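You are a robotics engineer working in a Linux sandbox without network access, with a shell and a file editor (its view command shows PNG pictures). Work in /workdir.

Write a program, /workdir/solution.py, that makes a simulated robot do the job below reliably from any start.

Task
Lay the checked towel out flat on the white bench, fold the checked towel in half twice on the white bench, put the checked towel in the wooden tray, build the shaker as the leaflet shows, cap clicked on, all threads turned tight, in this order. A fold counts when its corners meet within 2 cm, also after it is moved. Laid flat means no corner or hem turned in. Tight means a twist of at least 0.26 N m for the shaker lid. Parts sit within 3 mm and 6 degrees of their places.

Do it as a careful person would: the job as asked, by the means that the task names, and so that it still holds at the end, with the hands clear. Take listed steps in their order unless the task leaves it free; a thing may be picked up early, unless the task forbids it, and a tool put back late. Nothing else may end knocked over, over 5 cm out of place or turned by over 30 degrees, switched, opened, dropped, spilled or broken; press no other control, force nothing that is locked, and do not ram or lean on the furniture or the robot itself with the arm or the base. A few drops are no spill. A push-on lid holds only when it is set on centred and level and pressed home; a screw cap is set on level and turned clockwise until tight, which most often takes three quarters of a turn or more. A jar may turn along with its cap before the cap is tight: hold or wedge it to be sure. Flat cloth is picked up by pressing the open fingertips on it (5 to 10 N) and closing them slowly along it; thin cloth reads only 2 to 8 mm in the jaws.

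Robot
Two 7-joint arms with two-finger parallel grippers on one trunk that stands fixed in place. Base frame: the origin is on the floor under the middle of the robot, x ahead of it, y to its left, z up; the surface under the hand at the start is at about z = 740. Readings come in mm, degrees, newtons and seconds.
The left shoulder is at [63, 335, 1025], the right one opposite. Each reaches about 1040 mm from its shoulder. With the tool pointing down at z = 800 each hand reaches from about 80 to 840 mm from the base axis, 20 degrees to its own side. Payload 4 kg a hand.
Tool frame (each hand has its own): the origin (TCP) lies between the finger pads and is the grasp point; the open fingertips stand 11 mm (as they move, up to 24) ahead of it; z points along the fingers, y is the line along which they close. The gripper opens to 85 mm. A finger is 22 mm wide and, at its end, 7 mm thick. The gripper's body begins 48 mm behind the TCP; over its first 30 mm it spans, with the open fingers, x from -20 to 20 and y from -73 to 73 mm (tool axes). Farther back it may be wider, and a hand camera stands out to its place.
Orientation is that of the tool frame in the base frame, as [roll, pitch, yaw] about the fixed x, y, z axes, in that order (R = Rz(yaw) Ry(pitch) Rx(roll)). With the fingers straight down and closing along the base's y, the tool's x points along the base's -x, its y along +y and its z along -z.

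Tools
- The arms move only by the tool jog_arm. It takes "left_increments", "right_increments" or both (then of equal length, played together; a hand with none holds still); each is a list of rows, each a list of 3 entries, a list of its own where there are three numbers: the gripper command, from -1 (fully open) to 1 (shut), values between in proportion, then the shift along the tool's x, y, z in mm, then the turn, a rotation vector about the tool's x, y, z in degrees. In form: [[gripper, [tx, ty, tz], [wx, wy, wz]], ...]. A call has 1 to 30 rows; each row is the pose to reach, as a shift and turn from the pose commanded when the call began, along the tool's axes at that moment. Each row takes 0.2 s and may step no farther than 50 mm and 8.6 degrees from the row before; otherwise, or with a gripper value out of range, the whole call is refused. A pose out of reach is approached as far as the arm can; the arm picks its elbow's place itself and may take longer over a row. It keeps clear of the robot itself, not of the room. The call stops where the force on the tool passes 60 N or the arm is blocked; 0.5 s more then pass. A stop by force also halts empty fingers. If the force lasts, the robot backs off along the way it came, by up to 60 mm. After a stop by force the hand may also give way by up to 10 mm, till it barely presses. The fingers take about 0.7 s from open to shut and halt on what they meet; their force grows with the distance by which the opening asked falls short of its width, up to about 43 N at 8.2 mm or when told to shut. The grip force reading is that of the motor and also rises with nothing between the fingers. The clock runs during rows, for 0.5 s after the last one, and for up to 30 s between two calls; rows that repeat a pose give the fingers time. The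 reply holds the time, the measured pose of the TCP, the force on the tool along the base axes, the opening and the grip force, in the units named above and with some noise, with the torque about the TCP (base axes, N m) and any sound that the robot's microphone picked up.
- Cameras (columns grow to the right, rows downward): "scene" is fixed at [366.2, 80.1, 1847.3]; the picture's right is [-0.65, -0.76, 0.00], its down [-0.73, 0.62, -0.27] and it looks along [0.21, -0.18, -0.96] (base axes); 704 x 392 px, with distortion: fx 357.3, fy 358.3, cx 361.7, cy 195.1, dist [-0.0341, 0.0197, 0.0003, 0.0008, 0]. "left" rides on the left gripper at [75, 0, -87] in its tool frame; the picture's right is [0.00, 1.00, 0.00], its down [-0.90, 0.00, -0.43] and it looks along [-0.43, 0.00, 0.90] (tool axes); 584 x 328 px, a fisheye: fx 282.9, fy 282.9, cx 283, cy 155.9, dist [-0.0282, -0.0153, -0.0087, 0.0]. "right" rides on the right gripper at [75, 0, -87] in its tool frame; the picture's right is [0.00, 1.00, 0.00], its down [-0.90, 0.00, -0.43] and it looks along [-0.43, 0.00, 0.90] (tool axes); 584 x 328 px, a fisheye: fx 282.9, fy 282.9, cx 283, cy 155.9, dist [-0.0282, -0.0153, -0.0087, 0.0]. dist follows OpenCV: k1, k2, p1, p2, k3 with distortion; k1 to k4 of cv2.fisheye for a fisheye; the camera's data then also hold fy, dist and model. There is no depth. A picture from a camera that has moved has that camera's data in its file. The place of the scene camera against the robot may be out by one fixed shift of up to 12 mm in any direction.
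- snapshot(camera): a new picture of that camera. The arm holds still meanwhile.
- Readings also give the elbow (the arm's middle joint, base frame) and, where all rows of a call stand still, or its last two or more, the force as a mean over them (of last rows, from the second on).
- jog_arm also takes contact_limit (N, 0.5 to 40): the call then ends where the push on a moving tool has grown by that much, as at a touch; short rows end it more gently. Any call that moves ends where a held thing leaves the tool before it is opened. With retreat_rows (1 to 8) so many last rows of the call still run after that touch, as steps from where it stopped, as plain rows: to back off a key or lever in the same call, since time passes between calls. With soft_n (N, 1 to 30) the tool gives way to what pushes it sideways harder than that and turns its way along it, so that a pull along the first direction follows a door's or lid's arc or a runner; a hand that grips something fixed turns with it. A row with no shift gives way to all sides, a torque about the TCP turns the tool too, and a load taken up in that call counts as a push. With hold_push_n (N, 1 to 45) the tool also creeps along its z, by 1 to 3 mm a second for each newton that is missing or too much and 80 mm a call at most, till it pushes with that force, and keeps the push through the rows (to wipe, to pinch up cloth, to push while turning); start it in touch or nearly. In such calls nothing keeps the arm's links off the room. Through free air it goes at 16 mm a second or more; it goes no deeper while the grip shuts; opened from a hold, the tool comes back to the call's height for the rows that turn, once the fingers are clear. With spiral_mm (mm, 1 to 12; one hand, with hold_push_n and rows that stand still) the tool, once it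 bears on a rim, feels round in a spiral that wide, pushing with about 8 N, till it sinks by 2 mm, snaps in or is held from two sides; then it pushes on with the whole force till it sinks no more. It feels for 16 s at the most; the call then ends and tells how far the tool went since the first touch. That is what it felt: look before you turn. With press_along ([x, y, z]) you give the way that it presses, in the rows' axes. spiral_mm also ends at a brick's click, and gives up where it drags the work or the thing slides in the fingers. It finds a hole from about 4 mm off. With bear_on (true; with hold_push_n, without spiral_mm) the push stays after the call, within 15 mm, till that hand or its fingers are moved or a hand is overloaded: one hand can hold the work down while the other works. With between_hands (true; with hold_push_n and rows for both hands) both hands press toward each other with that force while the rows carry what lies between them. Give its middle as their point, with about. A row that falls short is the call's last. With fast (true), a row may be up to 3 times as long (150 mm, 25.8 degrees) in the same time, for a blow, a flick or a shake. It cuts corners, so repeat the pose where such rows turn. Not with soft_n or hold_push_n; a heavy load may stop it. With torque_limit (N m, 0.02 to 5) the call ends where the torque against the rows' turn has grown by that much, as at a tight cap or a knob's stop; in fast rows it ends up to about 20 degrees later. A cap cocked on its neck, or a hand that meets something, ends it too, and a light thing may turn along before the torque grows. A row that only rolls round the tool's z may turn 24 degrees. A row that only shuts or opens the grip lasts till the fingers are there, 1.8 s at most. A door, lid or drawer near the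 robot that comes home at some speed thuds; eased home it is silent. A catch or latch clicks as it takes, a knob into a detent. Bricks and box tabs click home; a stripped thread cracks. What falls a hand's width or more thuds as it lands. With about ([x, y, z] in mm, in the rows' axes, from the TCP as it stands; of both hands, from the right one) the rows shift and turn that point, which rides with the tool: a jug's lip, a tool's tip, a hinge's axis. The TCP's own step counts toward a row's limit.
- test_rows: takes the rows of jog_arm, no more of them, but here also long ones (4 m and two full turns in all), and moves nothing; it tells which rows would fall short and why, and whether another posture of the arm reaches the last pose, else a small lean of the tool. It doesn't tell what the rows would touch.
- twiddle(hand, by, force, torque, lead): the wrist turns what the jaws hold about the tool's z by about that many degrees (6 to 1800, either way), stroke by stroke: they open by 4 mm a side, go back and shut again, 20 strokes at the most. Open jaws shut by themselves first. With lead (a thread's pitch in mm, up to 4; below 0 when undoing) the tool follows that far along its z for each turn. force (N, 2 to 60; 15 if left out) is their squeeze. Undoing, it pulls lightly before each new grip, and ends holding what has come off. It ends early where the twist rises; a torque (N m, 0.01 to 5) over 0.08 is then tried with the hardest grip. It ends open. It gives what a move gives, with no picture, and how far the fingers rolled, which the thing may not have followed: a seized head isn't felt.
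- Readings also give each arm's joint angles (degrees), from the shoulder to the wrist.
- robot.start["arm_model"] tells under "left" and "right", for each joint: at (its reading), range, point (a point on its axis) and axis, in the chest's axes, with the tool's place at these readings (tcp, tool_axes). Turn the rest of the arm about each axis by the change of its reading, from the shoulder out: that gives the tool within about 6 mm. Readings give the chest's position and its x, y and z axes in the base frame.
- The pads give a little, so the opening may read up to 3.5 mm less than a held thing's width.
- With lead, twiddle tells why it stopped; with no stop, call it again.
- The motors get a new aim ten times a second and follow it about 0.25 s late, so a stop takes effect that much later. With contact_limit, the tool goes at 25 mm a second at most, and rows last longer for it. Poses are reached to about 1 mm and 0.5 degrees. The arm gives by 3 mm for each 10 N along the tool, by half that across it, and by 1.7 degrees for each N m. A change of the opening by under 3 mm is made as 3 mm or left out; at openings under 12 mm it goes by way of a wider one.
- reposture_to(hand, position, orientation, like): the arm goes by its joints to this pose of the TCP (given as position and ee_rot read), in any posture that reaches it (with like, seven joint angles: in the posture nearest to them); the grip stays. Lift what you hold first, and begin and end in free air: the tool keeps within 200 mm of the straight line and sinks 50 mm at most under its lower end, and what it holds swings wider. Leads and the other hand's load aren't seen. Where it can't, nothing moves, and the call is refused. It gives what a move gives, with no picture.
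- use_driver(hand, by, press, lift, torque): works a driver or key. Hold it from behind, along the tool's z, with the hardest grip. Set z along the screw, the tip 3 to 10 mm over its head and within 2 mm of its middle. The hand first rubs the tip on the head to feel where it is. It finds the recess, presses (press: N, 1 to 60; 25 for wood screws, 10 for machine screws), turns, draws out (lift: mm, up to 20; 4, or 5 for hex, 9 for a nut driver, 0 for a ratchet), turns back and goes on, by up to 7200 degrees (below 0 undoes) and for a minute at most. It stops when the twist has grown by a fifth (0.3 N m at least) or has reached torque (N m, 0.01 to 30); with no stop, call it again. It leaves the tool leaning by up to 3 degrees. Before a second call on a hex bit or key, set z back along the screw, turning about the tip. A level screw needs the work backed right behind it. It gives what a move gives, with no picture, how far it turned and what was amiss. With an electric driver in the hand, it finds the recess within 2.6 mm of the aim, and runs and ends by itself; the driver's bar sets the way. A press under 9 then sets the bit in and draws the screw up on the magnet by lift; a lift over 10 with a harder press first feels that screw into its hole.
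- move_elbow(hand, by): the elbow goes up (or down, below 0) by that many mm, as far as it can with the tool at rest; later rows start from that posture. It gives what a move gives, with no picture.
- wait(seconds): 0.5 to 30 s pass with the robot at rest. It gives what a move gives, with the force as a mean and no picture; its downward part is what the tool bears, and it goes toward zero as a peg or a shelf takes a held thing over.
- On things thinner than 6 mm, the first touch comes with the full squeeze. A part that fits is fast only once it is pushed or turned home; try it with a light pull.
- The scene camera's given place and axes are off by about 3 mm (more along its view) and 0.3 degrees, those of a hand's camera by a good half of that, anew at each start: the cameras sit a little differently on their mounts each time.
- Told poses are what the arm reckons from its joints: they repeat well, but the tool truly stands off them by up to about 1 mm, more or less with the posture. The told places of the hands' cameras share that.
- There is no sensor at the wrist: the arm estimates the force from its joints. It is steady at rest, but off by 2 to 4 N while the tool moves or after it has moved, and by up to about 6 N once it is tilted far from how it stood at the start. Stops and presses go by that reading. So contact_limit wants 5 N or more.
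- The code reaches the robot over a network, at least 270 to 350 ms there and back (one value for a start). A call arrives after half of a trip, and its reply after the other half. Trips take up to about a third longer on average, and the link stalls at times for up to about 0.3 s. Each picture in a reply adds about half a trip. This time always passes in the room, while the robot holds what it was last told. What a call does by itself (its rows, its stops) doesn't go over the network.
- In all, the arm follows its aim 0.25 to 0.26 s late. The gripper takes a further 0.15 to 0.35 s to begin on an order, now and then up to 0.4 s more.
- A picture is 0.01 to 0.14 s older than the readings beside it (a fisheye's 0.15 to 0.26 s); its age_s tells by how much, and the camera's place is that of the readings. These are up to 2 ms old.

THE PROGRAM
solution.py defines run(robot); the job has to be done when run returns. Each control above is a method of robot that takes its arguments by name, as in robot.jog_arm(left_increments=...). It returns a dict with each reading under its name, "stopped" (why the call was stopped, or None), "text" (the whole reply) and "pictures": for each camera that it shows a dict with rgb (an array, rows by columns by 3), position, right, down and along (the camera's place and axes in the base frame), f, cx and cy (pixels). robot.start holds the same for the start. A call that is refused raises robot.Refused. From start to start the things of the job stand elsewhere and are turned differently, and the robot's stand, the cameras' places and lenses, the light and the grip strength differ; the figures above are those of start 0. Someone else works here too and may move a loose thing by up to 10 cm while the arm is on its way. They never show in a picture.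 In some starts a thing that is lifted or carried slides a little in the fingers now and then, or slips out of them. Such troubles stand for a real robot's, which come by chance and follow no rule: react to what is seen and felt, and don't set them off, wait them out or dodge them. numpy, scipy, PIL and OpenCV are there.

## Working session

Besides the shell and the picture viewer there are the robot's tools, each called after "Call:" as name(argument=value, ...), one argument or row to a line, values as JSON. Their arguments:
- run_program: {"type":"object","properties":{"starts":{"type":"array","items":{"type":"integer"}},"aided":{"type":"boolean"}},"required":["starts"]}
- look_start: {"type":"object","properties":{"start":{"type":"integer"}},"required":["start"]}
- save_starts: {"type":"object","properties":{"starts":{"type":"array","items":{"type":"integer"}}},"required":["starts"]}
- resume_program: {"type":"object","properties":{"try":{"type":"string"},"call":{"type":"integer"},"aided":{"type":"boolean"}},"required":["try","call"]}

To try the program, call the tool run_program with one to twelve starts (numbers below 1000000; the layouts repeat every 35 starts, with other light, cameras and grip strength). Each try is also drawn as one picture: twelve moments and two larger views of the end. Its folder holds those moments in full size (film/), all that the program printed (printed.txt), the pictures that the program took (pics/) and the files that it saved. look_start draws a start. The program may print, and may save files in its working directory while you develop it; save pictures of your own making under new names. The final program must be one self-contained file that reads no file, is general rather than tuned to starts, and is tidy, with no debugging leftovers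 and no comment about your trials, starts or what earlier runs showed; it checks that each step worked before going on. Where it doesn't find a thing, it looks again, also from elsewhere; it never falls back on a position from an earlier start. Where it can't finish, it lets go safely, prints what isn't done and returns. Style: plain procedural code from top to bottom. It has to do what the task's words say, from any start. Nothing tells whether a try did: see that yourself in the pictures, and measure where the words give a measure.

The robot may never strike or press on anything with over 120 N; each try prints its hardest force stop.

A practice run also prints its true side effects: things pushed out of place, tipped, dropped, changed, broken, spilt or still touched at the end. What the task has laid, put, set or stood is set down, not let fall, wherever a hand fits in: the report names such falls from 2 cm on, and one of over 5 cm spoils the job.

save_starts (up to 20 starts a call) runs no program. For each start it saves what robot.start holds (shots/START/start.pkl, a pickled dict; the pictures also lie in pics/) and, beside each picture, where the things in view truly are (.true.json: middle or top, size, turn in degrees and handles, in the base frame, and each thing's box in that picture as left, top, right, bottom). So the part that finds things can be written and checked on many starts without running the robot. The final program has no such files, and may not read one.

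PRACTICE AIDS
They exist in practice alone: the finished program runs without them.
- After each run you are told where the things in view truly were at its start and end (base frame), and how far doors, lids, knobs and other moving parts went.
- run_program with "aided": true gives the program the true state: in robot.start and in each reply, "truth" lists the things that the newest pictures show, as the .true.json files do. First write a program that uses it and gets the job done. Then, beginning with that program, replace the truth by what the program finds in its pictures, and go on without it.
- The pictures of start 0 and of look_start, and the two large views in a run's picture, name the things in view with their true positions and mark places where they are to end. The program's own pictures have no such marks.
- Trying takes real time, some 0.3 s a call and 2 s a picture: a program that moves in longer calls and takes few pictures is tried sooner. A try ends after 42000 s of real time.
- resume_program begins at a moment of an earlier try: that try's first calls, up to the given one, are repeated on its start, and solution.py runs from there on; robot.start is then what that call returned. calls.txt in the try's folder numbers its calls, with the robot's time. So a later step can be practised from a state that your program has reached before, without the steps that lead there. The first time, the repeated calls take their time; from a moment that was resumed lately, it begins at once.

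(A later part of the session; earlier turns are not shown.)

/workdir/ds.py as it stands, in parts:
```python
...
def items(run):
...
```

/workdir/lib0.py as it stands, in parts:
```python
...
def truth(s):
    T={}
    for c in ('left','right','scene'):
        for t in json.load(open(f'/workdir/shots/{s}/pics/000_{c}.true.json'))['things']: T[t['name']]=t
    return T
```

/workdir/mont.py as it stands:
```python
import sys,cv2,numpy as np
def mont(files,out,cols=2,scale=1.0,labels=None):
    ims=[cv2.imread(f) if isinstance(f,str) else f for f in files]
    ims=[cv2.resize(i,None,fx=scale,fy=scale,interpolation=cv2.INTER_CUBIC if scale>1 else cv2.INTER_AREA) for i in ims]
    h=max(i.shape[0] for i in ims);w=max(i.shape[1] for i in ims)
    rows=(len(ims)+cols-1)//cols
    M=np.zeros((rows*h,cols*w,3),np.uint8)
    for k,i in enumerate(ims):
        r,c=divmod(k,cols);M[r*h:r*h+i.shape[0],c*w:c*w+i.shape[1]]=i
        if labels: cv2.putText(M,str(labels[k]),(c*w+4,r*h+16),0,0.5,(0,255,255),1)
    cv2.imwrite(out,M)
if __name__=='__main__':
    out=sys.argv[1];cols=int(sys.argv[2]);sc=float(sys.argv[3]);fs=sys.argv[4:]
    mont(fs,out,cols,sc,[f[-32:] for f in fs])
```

```bash
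cd /workdir; sed -n '/^def scoop/,/^def /p' t18.py | cut -c1-220; grep -n "in2" t18.py | tail -3 | cut -c1-400; grep -A16 "TW f2 [0-9]" runs/024_start24/log.txt | cut -c1-170 | sed 's/ M \[.*\] gap/ gap/; s/ q \[.*//; s/ w[0-9]* / /'; python3 - <<'E'
from ds import *
fs=[];lab=[]
for s in (17,24,0,12):
    I=items('runs/024_start%d'%s)
    for d in I:
        if d['tag'] in('f2','t pinched','t half','stowed'): fs.append(d['f']);lab.append('%d %s'%(s,d['tag']))
mont(fs,'/tmp/m.png',4,0.75,lab)
E
```

```text
def scoop(h, p, yaw, inward, g0, inset, thick, push=6, share=0.5):
    def at(g, lead=0):
        tilt = min(10, math.degrees(math.asin(min(1, thick / (g + 7)))))
        AIM[h] = (yaw, np.cross(np.r_[inward, 0], UP) * tilt)
        return (*tip_pose(h, np.r_[p + inward * (inset - g0 / 2 + (g0 - g) * share), 749.0], *AIM[h], g), max(13, g - lead))
    top = at(g0)
    glide({h: (top[0] + 50 * UP, top[1])}, g0)
    play({h: line(pos(h), rot(h), *top, n=3) + [top] * 2})
    f = float(np.clip(push + force(h)[2], 4, 16))
    play({h: [top] * 3 + [at(g, 5) for g in np.linspace(g0, 13, int((g0 - 13) / 5) + 1)]}, hold_push_n=f, press_along=[float(a) for a in -rot(h)[2]])
    clamp([h])
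    log('   NIP scoop', gap(h), S["last"][h + "_finger_force"])
    return gap(h) > 1.2


def rod():
122:        if scoop('left', sp - [0, 10 * k], 0, np.array([0, -1.]), v['in2'] + 18, v['in2'], v['th2'], 6): break
145:    V = lambda sc, bite, dy, h, over, lean, in2, th2, z, sx: dict(hem=(20, 46), un=0, hang=28, sc=sc, bite=bite, dy=dy, h=h, over=over, ox=0, lean=lean, in2=in2, th2=th2, z=z, sx=sx)
   TW f2 68 [[274, -209, 753], [277, -201, 741], [278, -208, 741], [275, -215, 742]] 0.27 769.0
   >> spine [358.5 -77. ] [ 388.5 -127. ]
69 t 179.1 l [359.1, -85.9, 818.9] [177.5, -0.1, 0.2] F [1.1, -0.3, 1.0] gap 56.3 0.0
70 t 181.0 l [357.9, -86.2, 768.3] [176.8, 0.0, 0.3] F [0.0, 0.4, 0.9] gap 56.3 0.0
71 t 185.3 l [360.1, -105.1, 765.9] [171.6, 0.0, 0.0] F [0.7, 2.6, 5.9] gap 13.7 0.0
72 t 187.8 l [359.7, -105.4, 767.4] [171.6, -0.2, -0.4] F [0.9, -0.3, 2.3] gap 3.9 34.9
   NIP scoop 3.9 34.9
   TW t pinched 73 [[266, -197, 747], [278, -217, 741], [278, -224, 741], [277, -231, 742]] 0.26 773.0
74 t 191.8 l [430.1, -25.2, 812.5] [-179.9, 0.3, -7.7] F [0.1, -0.5, 1.0] gap 3.1 35.1
   TW t half 75 [[318, -29, 747], [319, -74, 741], [317, -81, 742], [314, -85, 743]] 0.24 818.0
76 t 195.7 l [521.6, 155.1, 779.6] [179.5, 0.0, -8.1] F [0.4, -0.8, 2.2] gap 3.1 35.0
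   TW t laid 77 [[405, 105, 764], [417, 54, 750], [414, 58, 751], [413, 55, 753]] 0.25 794.0
78 t 198.3 l [523.8, 163.2, 778.2] [179.9, -0.3, -8.1] F [-0.1, -0.1, 0.6] gap 39.5 0.1
79 t 200.0 l [522.8, 163.3, 838.1] [179.9, -0.3, -8.1] F [0.9, -1.5, -1.2] gap 39.5 0.1
80 t 201.8 l [528.2, 129.2, 990.3] [-179.9, 0.2, -0.2] F [0.4, 0.6, 0.4] gap 85.1 0.0
   TW stowed 81 [[405, 106, 763], [417, 55, 749], [414, 59, 750], [413, 56, 752]] 0.27 793.0
```

View /tmp/m.png

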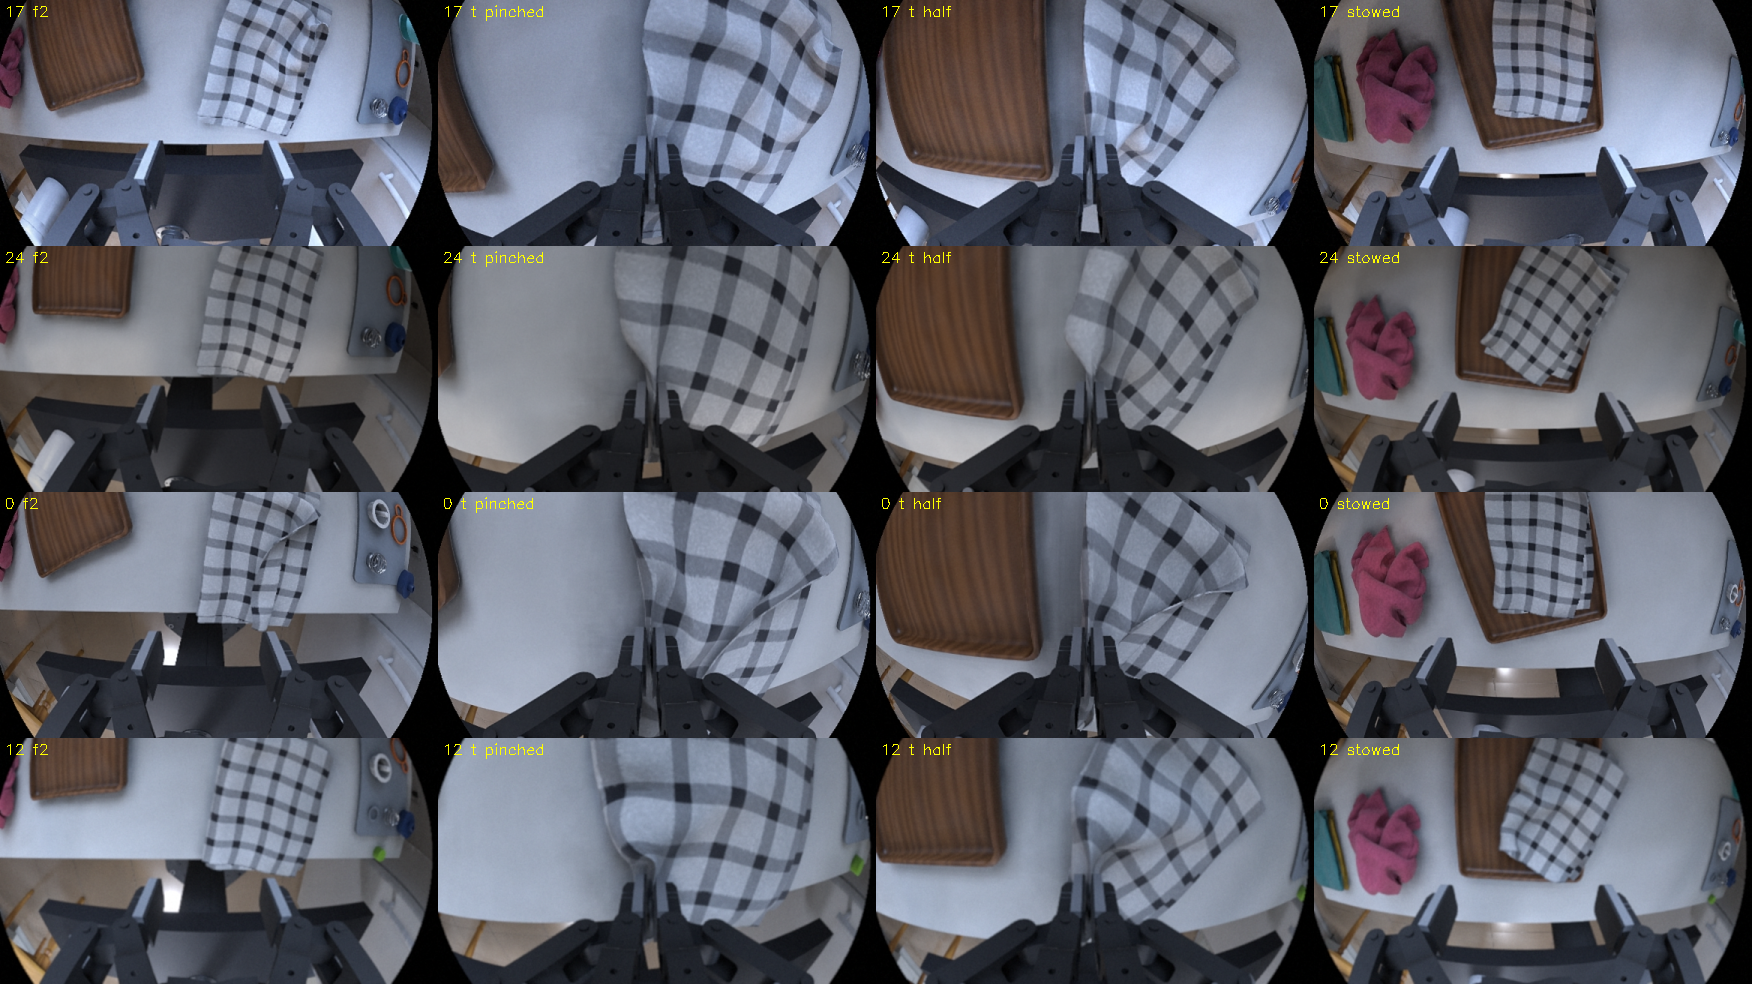

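```bash
cd /workdir; cat > /tmp/q3.py <<'E'
import sys,glob,re,json,numpy as np,math
sys.path.insert(0,'/workdir')
from lib0 import truth
N={'wire mixing ball':'ball','strainer':'str','carry ring':'ring','shaker lid':'lid','spout cap':'cap','shaker bottle':'bot'}
print([k for k in truth(0)]);n=0
for s in range(35):
    T=truth(s);o=np.array(T['white bench']['top'][:2]);L=T.get('shaker leaflet')
    if not L: continue
    n+=1
    if n<3: print(L)
    a=math.radians(L['yaw']+90);u=np.array([math.cos(a),math.sin(a)]);w=np.array([-u[1],u[0]]);c=np.array(L['centre'][:2])
    t=''
    for k,m in N.items():
        if k in T:
            d=np.array(T[k]['centre'][:2])-c
            if -d@u-96<140: t+=' %s(%d before, %d along)'%(m,-d@u-96,d@w)
    print(s,(c-o).astype(int),round(L['yaw']+90),t)
E
python3 /tmp/q3.py
```

```text
['checked towel', 'white bench', 'linen tray', 'shaker bottle', 'wire mixing ball', 'strainer', 'carry ring', 'shaker lid', 'spout cap', 'grey draining board', 'wooden tray']
{'name': 'shaker leaflet', 'centre': [805.0, -263.0, 873.0], 'size': [420.0, 193.0, 265.0], 'yaw': -89.0, 'tilt': 0, 'foot_top_z': [740.0, 1005.0], 'box': [421, 71, 618, 299]}
9 [ 175 -373] 1  bot(112 before, -240 along)
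{'name': 'shaker leaflet', 'centre': [829.0, -195.0, 873.0], 'size': [420.0, 193.0, 265.0], 'yaw': -81.0, 'tilt': 0, 'foot_top_z': [740.0, 1005.0], 'box': [304, -10, 503, 147]}
10 [ 199 -405] 9  cap(108 before, -130 along)
20 [ 182 -331] -3  bot(14 before, -288 along)
30 [ 176 -395] 0  str(76 before, -135 along)
```

```bash
cd /workdir && ls && wc -l *.py && cat base.py
```

```text
base.py
c2.py
c3.py
c4.py
cloth.py
ds.py
eyes.py
eyes2.py
lg.sh
lib0.py
mkwhich.py
mock.py
mont.py
ov.py
pics
pv.py
runs
see.py
sh.py
shots
sm.py
sm2.py
solution.py
start0
t1.py
t10.py
t11.py
t12.py
t13.py
t14.py
t15.py
t16.py
t17.py
t18.py
t19.py
t2.py
t20.py
t21.py
t3.py
t4.py
t5.py
t6.py
t7.py
t8.py
t9.py
tc.py
vt.py
vt1.py
vt2.py
vt3.py
vt4.py
vt5.py
vt6.py
which.py
   174 base.py
   174 c2.py
   192 c3.py
   193 c4.py
   135 cloth.py
    23 ds.py
   177 eyes.py
   153 eyes2.py
    27 lib0.py
    13 mkwhich.py
    67 mock.py
    14 mont.py
    36 ov.py
    18 pv.py
   125 see.py
   165 sh.py
    15 sm.py
    15 sm2.py
   739 solution.py
    17 t1.py
   178 t10.py
    78 t11.py
    71 t12.py
    32 t13.py
    89 t14.py
    39 t15.py
   111 t16.py
   107 t17.py
   154 t18.py
   167 t19.py
    27 t2.py
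   240 t20.py
   225 t21.py
    43 t3.py
    33 t4.py
    15 t5.py
    42 t6.py
   159 t7.py
   134 t8.py
   134 t9.py
   128 tc.py
     8 vt.py
    33 vt1.py
    14 vt2.py
    21 vt3.py
    15 vt4.py
    13 vt5.py
     8 vt6.py
    22 which.py
  4812 total
import math
import time
import numpy as np
import cv2
from scipy.spatial.transform import Rotation as Rot
from scipy.optimize import least_squares

S = {}
LOG = open("log.txt", "w")
T0 = time.time()


def log(*a):
    print(*a, file=LOG, flush=True)


def rotz(deg):
    return Rot.from_euler("z", deg, degrees=True).as_matrix()


def rotv(v):
    return Rot.from_rotvec(np.asarray(v, float), degrees=True).as_matrix()


def down(yaw):
    return rotz(yaw) @ np.diag([1.0, -1.0, -1.0])


def note(reply, hands=("left", "right")):
    S["last"] = reply
    S["n"] = S.get("n", 0) + 1
    for h in hands:
        log(S["n"], "t", reply["t"], "w%.0f" % (time.time() - T0), h[0], reply[h + "_position"], reply[h + "_ee_rot"], "F", reply[h + "_force"], "M", reply[h + "_moment"], "gap", reply[h + "_finger_gap"], reply[h + "_finger_force"], "q", [round(v) for v in reply[h + "_joint angles"]], "el", [round(v) for v in reply[h + "_elbow"]], reply["stopped"] or "")
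    for line in reply["text"].split("\n"):
        if not line.startswith(("t:", "left_", "right_", "chest", "left joints allow", "right joints allow", "hardest", "stops so far", "stopped")):
            log("    >>", line)
    return reply


def pos(hand):
    return np.array(S["last"][hand + "_position"], float)


def rot(hand):
    return Rot.from_euler("xyz", S["last"][hand + "_ee_rot"], degrees=True).as_matrix()


def gap(hand):
    return S["last"][hand + "_finger_gap"]


def force(hand):
    return np.array(S["last"][hand + "_force"], float)


def joints(hand):
    return np.array(S["last"][hand + "_joint angles"], float)


def grip_for(mm):
    return float(np.clip(1 - 2 * mm / 85.0, -1, 1))


def forward(hand, q):
    m = S["model"][hand]
    r, t = np.eye(3), np.array(S["chest"], float)
    points = []
    for a, p, at, qi in zip(m["axis"], m["point"], m["at"], q):
        p = np.array(p)
        points.append(r @ p + t)
        ri = rotv(np.array(a) / np.linalg.norm(a) * (qi - at))
        t = t + r @ (p - ri @ p)
        r = r @ ri
    return r @ np.array(m["tcp"]) + t, r @ np.array(m["tool_axes"]).T, points


def posture(hand, p, r, q0=None):
    lim = np.array(S["model"][hand]["range"])
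    best = None
    sh = np.array(S["model"][hand]["point"][1])
    az = math.degrees(math.atan2(p[1] - sh[1], p[0] - sh[0]))
    sign = S["model"][hand]["axis"][0][2]
    for q7 in ((0, 110, -110) if q0 is None else (None,)):
        start = np.array([az * sign, 25, 0, 85, 0, 70, q7], float) if q0 is None else np.clip(q0, lim[:, 0] + 4, lim[:, 1] - 4)

        def res(q):
            pp, rr, _ = forward(hand, q)
            return np.r_[pp - p, 5 * Rot.from_matrix(rr @ r.T).as_rotvec(degrees=True), 0.05 * q[2]]
        f = least_squares(res, start, bounds=(lim[:, 0] + 3, lim[:, 1] - 3), max_nfev=40)
        if best is None or f.cost < best.cost - 0.1:
            best = f
        if best.cost < 0.05:
            break
    return best.x, best.cost


def by_joints(hand, q, p=None, r=None):
    if p is None:
        p, r, _ = forward(hand, q)
    return note(S["robot"].reposture_to(hand=hand, position=[float(v) for v in p], orientation=[float(v) for v in Rot.from_matrix(r).as_euler("xyz", degrees=True)], like=[float(v) for v in q]), [hand])


def repose(hand, p, r):
    p = np.array(p, float)
    q, cost = posture(hand, p, r)
    q0 = joints(hand)
    log("repose", hand, np.round(q), round(cost, 2))
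    try:
        return by_joints(hand, q, p, r)
    except S["robot"].Refused:
        log("   >> REFUSED repose")
        return move(hand, p, r)


def tip_reach(g):
    return math.sqrt(57 ** 2 - (g / 2 - 5.5) ** 2) - 33


def rows_for(hand, path):
    p0, r0 = pos(hand), rot(hand)
    return [[grip_for(g), [float(v) for v in r0.T @ (p - p0)], [float(v) for v in Rot.from_matrix(r0.T @ r).as_rotvec(degrees=True)]] for p, r, g in path]


def play(paths, **kw):
    fine = {h: [(pos(h), rot(h), 0)] for h in paths}
    for row in zip(*paths.values()):
        n = max(len(line(*fine[h][-1][:2], *to, step=48)) for h, to in zip(paths, row))
        for h, to in zip(paths, row):
            fine[h] += line(*fine[h][-1][:2], *to, step=48, n=n)
    paths = {h: path[1:] for h, path in fine.items()}
    n = len(next(iter(paths.values())))
    for i in range(0, n, 30):
        note(S["robot"].jog_arm(**{h + "_increments": rows_for(h, pa[i:i + 30]) for h, pa in paths.items()}, **kw), list(paths))
        for h, pa in paths.items():
            S[h] = pa[i:i + 30][-1][2]
        if S["last"]["stopped"]:
            break
    return S["last"]


def line(p0, r0, p, r, g, step=45, n=None):
    w = Rot.from_matrix(r @ r0.T).as_rotvec(degrees=True)
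    n = max(n or 1, math.ceil(np.linalg.norm(p - p0) / step), math.ceil(np.linalg.norm(w) / 7.5))
    return [(p0 + (p - p0) * k / n, rotv(w * k / n) @ r0, g) for k in range(1, n + 1)]


def move(hand, p=None, r=None, g=None, step=45, **kw):
    p0, r0 = pos(hand), rot(hand)
    return play({hand: line(p0, r0, p0 if p is None else np.array(p, float), r0 if r is None else r, S[hand] if g is None else g, step)}, **kw)


def snap(cam):
    S["n"] = S.get("n", 0) + 1
    log(S["n"], "snap", cam)
    return S["robot"].snapshot(camera=cam)["pictures"][cam]


def init(robot):
    S.update(n=0, robot=robot, last=robot.start, model=MODEL0 if "arm_model" not in robot.start else robot.start["arm_model"], chest=robot.start["chest position"])
    for h in ("left", "right"):
        S[h] = gap(h) if gap(h) > 8 else 0


MODEL0 = {'left': {'at': [29.48, 23.98, -8.57, 58.93, 3.53, 97.29, 143.11], 'range': [[-175.0, 175.0], [-126.0, 126.0], [-175.0, 175.0], [2.0, 145.0], [-175.0, 175.0], [-117.0, 117.0], [-175.0, 175.0]], 'point': [[60.0, 330.0, -128.4], [62.6, 334.7, 0.0], [140.2, 298.1, 192.2], [210.8, 251.0, 384.8], [372.3, 121.9, 411.7], [456.3, 58.7, 425.2], [456.3, 58.6, 257.8]], 'axis': [[0.0, 0.0, -1.0], [0.4922, 0.8705, 0.0], [0.3538, -0.2, 0.9137], [0.6052, 0.7938, -0.0605], [0.7934, -0.5952, 0.1273], [0.6, 0.8, 0.0005], [0.0006, 0.0002, -1.0]], 'slides': [False, False, False, False, False, False, False], 'tcp': [456.3, 58.6, 115.7], 'tool_axes': [[-1.0, -0.0004, -0.0006], [-0.0004, 1.0, 0.0002], [0.0006, 0.0002, -1.0]]}, 'right': {'at': [-30.87, 19.78, -52.69, 83.7, 15.72, 84.19, 158.25], 'range': [[-175.0, 175.0], [-126.0, 126.0], [-175.0, 175.0], [2.0, 145.0], [-175.0, 175.0], [-117.0, 117.0], [-175.0, 175.0]], 'point': [[60.0, -330.0, -128.4], [57.2, -334.6, 0.0], [115.1, -376.6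, 198.0], [174.1, -407.4, 397.6], [364.6, -324.8, 378.4], [462.4, -285.5, 367.7], [462.5, -285.4, 200.3]], 'axis': [[0.0, 0.0, 1.0], [0.513, 0.8584, 0.0], [-0.2905, 0.1736, -0.941], [-0.3315, 0.9043, 0.2692], [-0.9241, -0.3687, 0.1007], [-0.3706, 0.9288, -0.0003], [-0.0007, 0.0001, 1.0]], 'slides': [False, False, False, False, False, False, False], 'tcp': [462.6, -285.4, 58.2], 'tool_axes': [[-1.0, -0.0001, -0.0007], [-0.0001, 1.0, -0.0001], [0.0007, -0.0001, -1.0]]}}


def run(robot):
    init(robot)
    try:
        main(robot)
    except Exception:
        import traceback
        log(traceback.format_exc())
        print("EXC", traceback.format_exc().split("\n")[-2][:80])
```

```bash
cd /workdir && cat c4.py
```

```text
SHOULDER = {"left": np.array([63.0, 335.0, 1025.0]), "right": np.array([63.0, -335.0, 1025.0])}
UP = np.array([0.0, 0.0, 1.0])
H = ("left", "right")
AIM = {}


def azimuth(hand, p):
    d = np.asarray(p)[:2] - SHOULDER[hand][:2]
    return math.degrees(math.atan2(d[1], d[0]))


def heading(deg):
    return np.array([math.cos(math.radians(deg)), math.sin(math.radians(deg)), 0.0])


def lean(hand, p, yaw, base=(0, 0, 0)):
    axis = heading(azimuth(hand, p) - 90)
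    r0 = rotv(base) @ down(yaw)
    span = lambda t: np.linalg.norm(p - 309.5 * (rotv(axis * t) @ r0)[:, 2] - SHOULDER[hand])
    t = 0.0
    while span(t) > 720 and t < 75:
        t += 0.5
    while span(t) < 310 and t > -45:
        t -= 0.5
    return rotv(axis * t) @ r0


def tip(hand):
    return pos(hand) + 24 * rot(hand)[:, 2]


def tip_pose(hand, t, yaw, base=(0, 0, 0), g=0):
    r = lean(hand, t + 24 * UP, yaw, base)
    return t - tip_reach(g) * r[:, 2], r


def glide(goals, g=None):
    n = max(len(line(pos(h), rot(h), p, r, 0)) for h, (p, r) in goals.items())
    play({h: line(pos(h), rot(h), p, r, S[h] if g is None else g, n=n) for h, (p, r) in goals.items()})


def both_to(goals, g=None):
    turning = [h for h, (p, r) in goals.items() if Rot.from_matrix(r @ rot(h).T).magnitude() > 0.9]
    if turning and len(goals) == 2 and abs(pos('left')[1] - pos('right')[1]) < 150:
        glide({h: (p, lean(h, p, *AIM[h])) for h, (p, r) in goals.items()}, g)
    for h in turning:
        repose(h, np.r_[pos(h)[:2], max(pos(h)[2] - 40, 900)] if len(goals) == 2 else np.r_[goals[h][0][:2], 900], goals[h][1])
    glide(goals, g)


def pinch(spots, g0, push=7):
    AIM.update({h: s[1:] for h, s in spots.items()})
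    goal = {h: tip_pose(h, np.r_[c, 748.0], yaw, base, g0) for h, (c, yaw, base) in spots.items()}
    n = max(3, max(math.ceil(np.linalg.norm(p - pos(h)) / 18) for h, (p, r) in goal.items()))
    play({h: line(pos(h), rot(h), p, r, g0, n=n) + [(p, r, g0)] * 2 for h, (p, r) in goal.items()})
    f = float(np.clip(push + np.mean([force(h)[2] for h in spots]), push - 3, push + 7))
    paths = {}
    for h in spots:
        p, r = pos(h), rot(h)
        paths[h] = [(p, r, g0)] * (3 + push // 6) + [(p + r[:, 2] * (tip_reach(g0) - tip_reach(g)), r, g) for g in np.linspace(g0, 13, int((g0 - 13) / 5) + 1)[1:]]
    play(paths, hold_push_n=f)
    clamp(list(spots))
    log("   NIP", g0, [(h, gap(h), S["last"][h + "_finger_force"]) for h in spots])
    return all(gap(h) > 0.5 for h in spots)


def clamp(hands):
    play({h: [(pos(h), rot(h), 6), (pos(h) + 3 * UP, rot(h), 6), (pos(h) + 3 * UP, rot(h), 0), (pos(h) + 3 * UP, rot(h), 0)] for h in hands})
    for _ in range(3):
        weak = [h for h in hands if S["last"][h + "_finger_force"] < 19]
        if weak:
            log('   >> weak', [(gap(h), S["last"][h + "_finger_force"]) for h in weak])
            play({h: [(pos(h) + UP, rot(h), gap(h) + 4), (pos(h) + UP, rot(h), 0), (pos(h) + UP, rot(h), 0)] for h in weak})


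def take(spots, gs, push=7):
    both_to({h: tip_pose(h, np.r_[c, 800], yaw, base) for h, (c, yaw, base) in spots.items()}, gs[0])
    for g in gs:
        if pinch(spots, g, push):
            return
        spots = {h: s for h, s in spots.items() if gap(h) <= 0.5}
        play({h: [(pos(h), rot(h), g)] * 2 for h in spots})
    raise RuntimeError("no cloth")


def sweep(curves, n, yaws={}, bases={}):
    paths = {}
    for h, curve in curves.items():
        t0, (y0, b0) = tip(h), AIM[h]
        AIM[h] = y1, b1 = yaws.get(h, y0), bases.get(h, b0)
        turn = (y1 - y0 + 180) % 360 - 180
        fix = Rot.from_matrix(rot(h) @ tip_pose(h, t0, y0, b0)[1].T).as_rotvec(degrees=True)
        paths[h] = []
        for s in np.arange(1, n + 1) / n:
            t = curve(s, t0)
            r = rotv(fix * (1 - s)) @ tip_pose(h, t, y0 + turn * s, np.multiply(b0, 1 - s) + np.multiply(b1, s))[1]
            paths[h].append((t - 24 * r[:, 2], r, 0))
    play(paths)
    if any(gap(h) < 0.4 for h in curves):
        tw("LOST", "scene")
        raise RuntimeError("lost")


def straight(to):
    return lambda s, t0: t0 + (np.array(to) - t0) * s


def trail(to, power=1.35):
    return lambda s, t0: t0 + (np.array(to) - t0) * np.array([1 - (1 - s) ** power] * 2 + [s])


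def let_go(hands, g=30, up=90):
    play({h: [(pos(h), rot(h), g)] * 3 + line(pos(h), rot(h), pos(h) + (UP - rot(h)[:, 2]) * up / 2, rot(h), g, n=5) for h in hands})


def unpinch(hands, out, shift=24, push=6, g1=43):
    play({h: [(pos(h), rot(h), 0)] * 2 for h in hands})
    f = float(np.clip(push + np.mean([force(h)[2] for h in hands]), 4, 14))
    play({h: [(pos(h), rot(h), 0)] * 3 + [(pos(h) + out * shift * g / 45, rot(h), g) for g in [13, *range(13, g1 + 1, 6), g1]] for h in hands}, hold_push_n=f)
    let_go(hands, g1, 70)


def look(c, tag, z=1000):
    g = {h: (np.r_[c + [0, s * 125], z], rotv([-25 * s, 0, 0]) @ down(-90 * s)) for h, s in zip(H, (1, -1))}
    both_to({h: g[h] for h in (H[::-1] if tag == 'start' else H)}, 85)
    a = snap('left')
    T = tw(tag, 'right')[:, :2]
    S['pics'] = [a, S['shot']['pictures']['right']]
    return T


Z0 = (0, 0, 0)
def unfold(o, v):
    if joints("right")[1] < 0 or S["last"]["right_elbow"][1] < -450:
        note(S["robot"].move_elbow(hand="right", by=120), ["right"])
    repose('left', [430, 200, 1080], down(-120))
    c=o + [-130, -325]
    repose('right', np.r_[c-[0,125],1000], rotv([25, 0, 0]) @ down(90))
    A, B, C, D = look(c, 'start')
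    lf = tru('shaker leaflet', S['shot']); d = math.radians(lf['yaw'] + 90)
    foot = min(lf['centre'][0] - 96.5 / math.cos(d) - math.tan(d) * (o[1] - 315 + y - lf['centre'][1]) for y in (-156, 156))
    edge = o[0] - 350; far = min(foot - 6, edge + 465); log('   >> foot', foot - o[0], 'far', far - o[0])
    o = A + [333, 167]
    take({'left': (o + [-97, -186], -90, Z0), 'right': (o + [-60, -466], 90, Z0)}, (50, 58, 66))
    yl = o[1] - 186; yr = o[1] - 462
    sweep({'left': straight([o[0] - 130, yl, 1030]), 'right': straight([o[0] - 130, yr, 1065])}, 12)
    sweep({'left': straight([o[0] + 30, yl, 1010]), 'right': straight([o[0] + 30, yr, 1045])}, 7)
    sweep({'left': trail([o[0] - 225, yl, 775]), 'right': trail([o[0] - 260, yr, 800])}, 14)
    let_go(H, 45, 80)
    A, B, C, D = look(o + [-150, -325], 'l1')
    w = unit(A - B); u = -np.array([w[1], -w[0]])
    i, g = v['hem']
    take({'left': (A + u * i - w * 12, yaw_for(u, -90), Z0), 'right': (B + u * i + w * 12, yaw_for(u, 90), Z0)}, (g, g + 6, g + 12))
    tw('l2 pinched', 'right')
    d = min(288, np.linalg.norm(tip('left') - tip('right')))
    ys = (o[1] - 315 + d / 2, o[1] - 315 - d / 2)
    to = lambda how, x, z, *a: {h: how([x, y, z], *a) for h, y in zip(H, ys)}
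    sweep(to(trail, edge - 25, 1185, 0.8), 22, {'left': -90, 'right': 90})
    sweep(to(straight, edge - 20, 1000), 6)
    sweep(to(trail, far - i - 12, 765, 1.0), 22)
    sweep(to(straight, far - i - 12, 748), 2)
    if v['un']:
        unpinch(H, np.array([1, 0, 0.]), v['un'])
    else:
        play({h: [(pos(h), rot(h), 14)] * 2 + line(pos(h), rot(h), pos(h) + [22, 0, 0], rot(h), 14, n=4) + line(pos(h) + [22, 0, 0], rot(h), pos(h) + [5, 0, 70], rot(h), 30, n=4) for h in H})
    T = look(o + [-130, -315], 'flat')
    if tru('checked towel', S['shot'])['lies_open'] < 0.9: raise RuntimeError('not flat')
    return T, edge


def fold1(o, v, T, edge):
    L = lattice(S['pics'], 742); I = np.array(list(L))
    i1 = max(i for i in I[:, 0] if (I[:, 0] == i).sum() >= 4); j1 = max(j for j in I[:, 1] if (I[:, 1] == j).sum() >= 5)
    rows = [i for i in set(I[:, 0]) if (i, j1) in L and (i, j1 - 7) in L]
    im = min(rows, key=lambda i: abs(L[i, j1][0] + L[i, j1 - 7][0] - T[:, 0].sum() / 2))
    log('   >> rows', i1 - im, sorted(int(i - im) for i in rows))
    a, b = L[im, j1], L[im, j1 - 7]; w = unit(a - b); u = np.array([w[1], -w[0]])
    log('   >> mid', a, b, (T[0]+T[3])/2, (T[1]+T[2])/2)
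    take({'left': (a + u * 4 - w * 13, yaw_for(u, -90), Z0), 'right': (b + u * 5 - w * v['rin'], yaw_for(u, 90), Z0)}, (44, 50, 56))
    d = np.linalg.norm(tip('left') - tip('right'))
    t = tru('linen tray', S['robot'].start)
    rim = min(c[1] for c in [np.array(t['top']) + rotz(t['yaw']) @ [110, k, 0] for k in np.linspace(-145, 145, 30)] if c[0] < edge + 230 or c[0] < t['top'][0] - 120)
    S['rim'] = rim; cy = min(o[1] - 305, rim - 157 - 26); log('   >> cy', cy - o[1], rim - o[1])
    ys = (cy + 139, cy + 139 - d)
    to = lambda how, x, z, *a: {h: how([x, y, z], *a) for h, y in zip(H, ys)}
    sweep(to(straight, tip('left')[0], 990), 10, {'left': -90, 'right': 90})
    sweep(to(straight, edge - 40, 990), 9)
    sweep(to(straight, edge - 20, 900), 4)
    hem = edge - v['hang']
    k = v['skew']; turn = math.degrees(math.asin(k / d))
    sweep({'left': trail([hem + 204, ys[0], 752], 1.0), 'right': trail([hem + 204 + k, ys[0] - math.sqrt(d * d - k * k), 752], 1.0)}, 18, {'left': -90 + turn, 'right': 90 + turn}, {h: (0, 20, 0) for h in H})
    let_go(H, 30, 80)
    return look(np.array([max(hem + 185, 400), cy]), 'f1')
```

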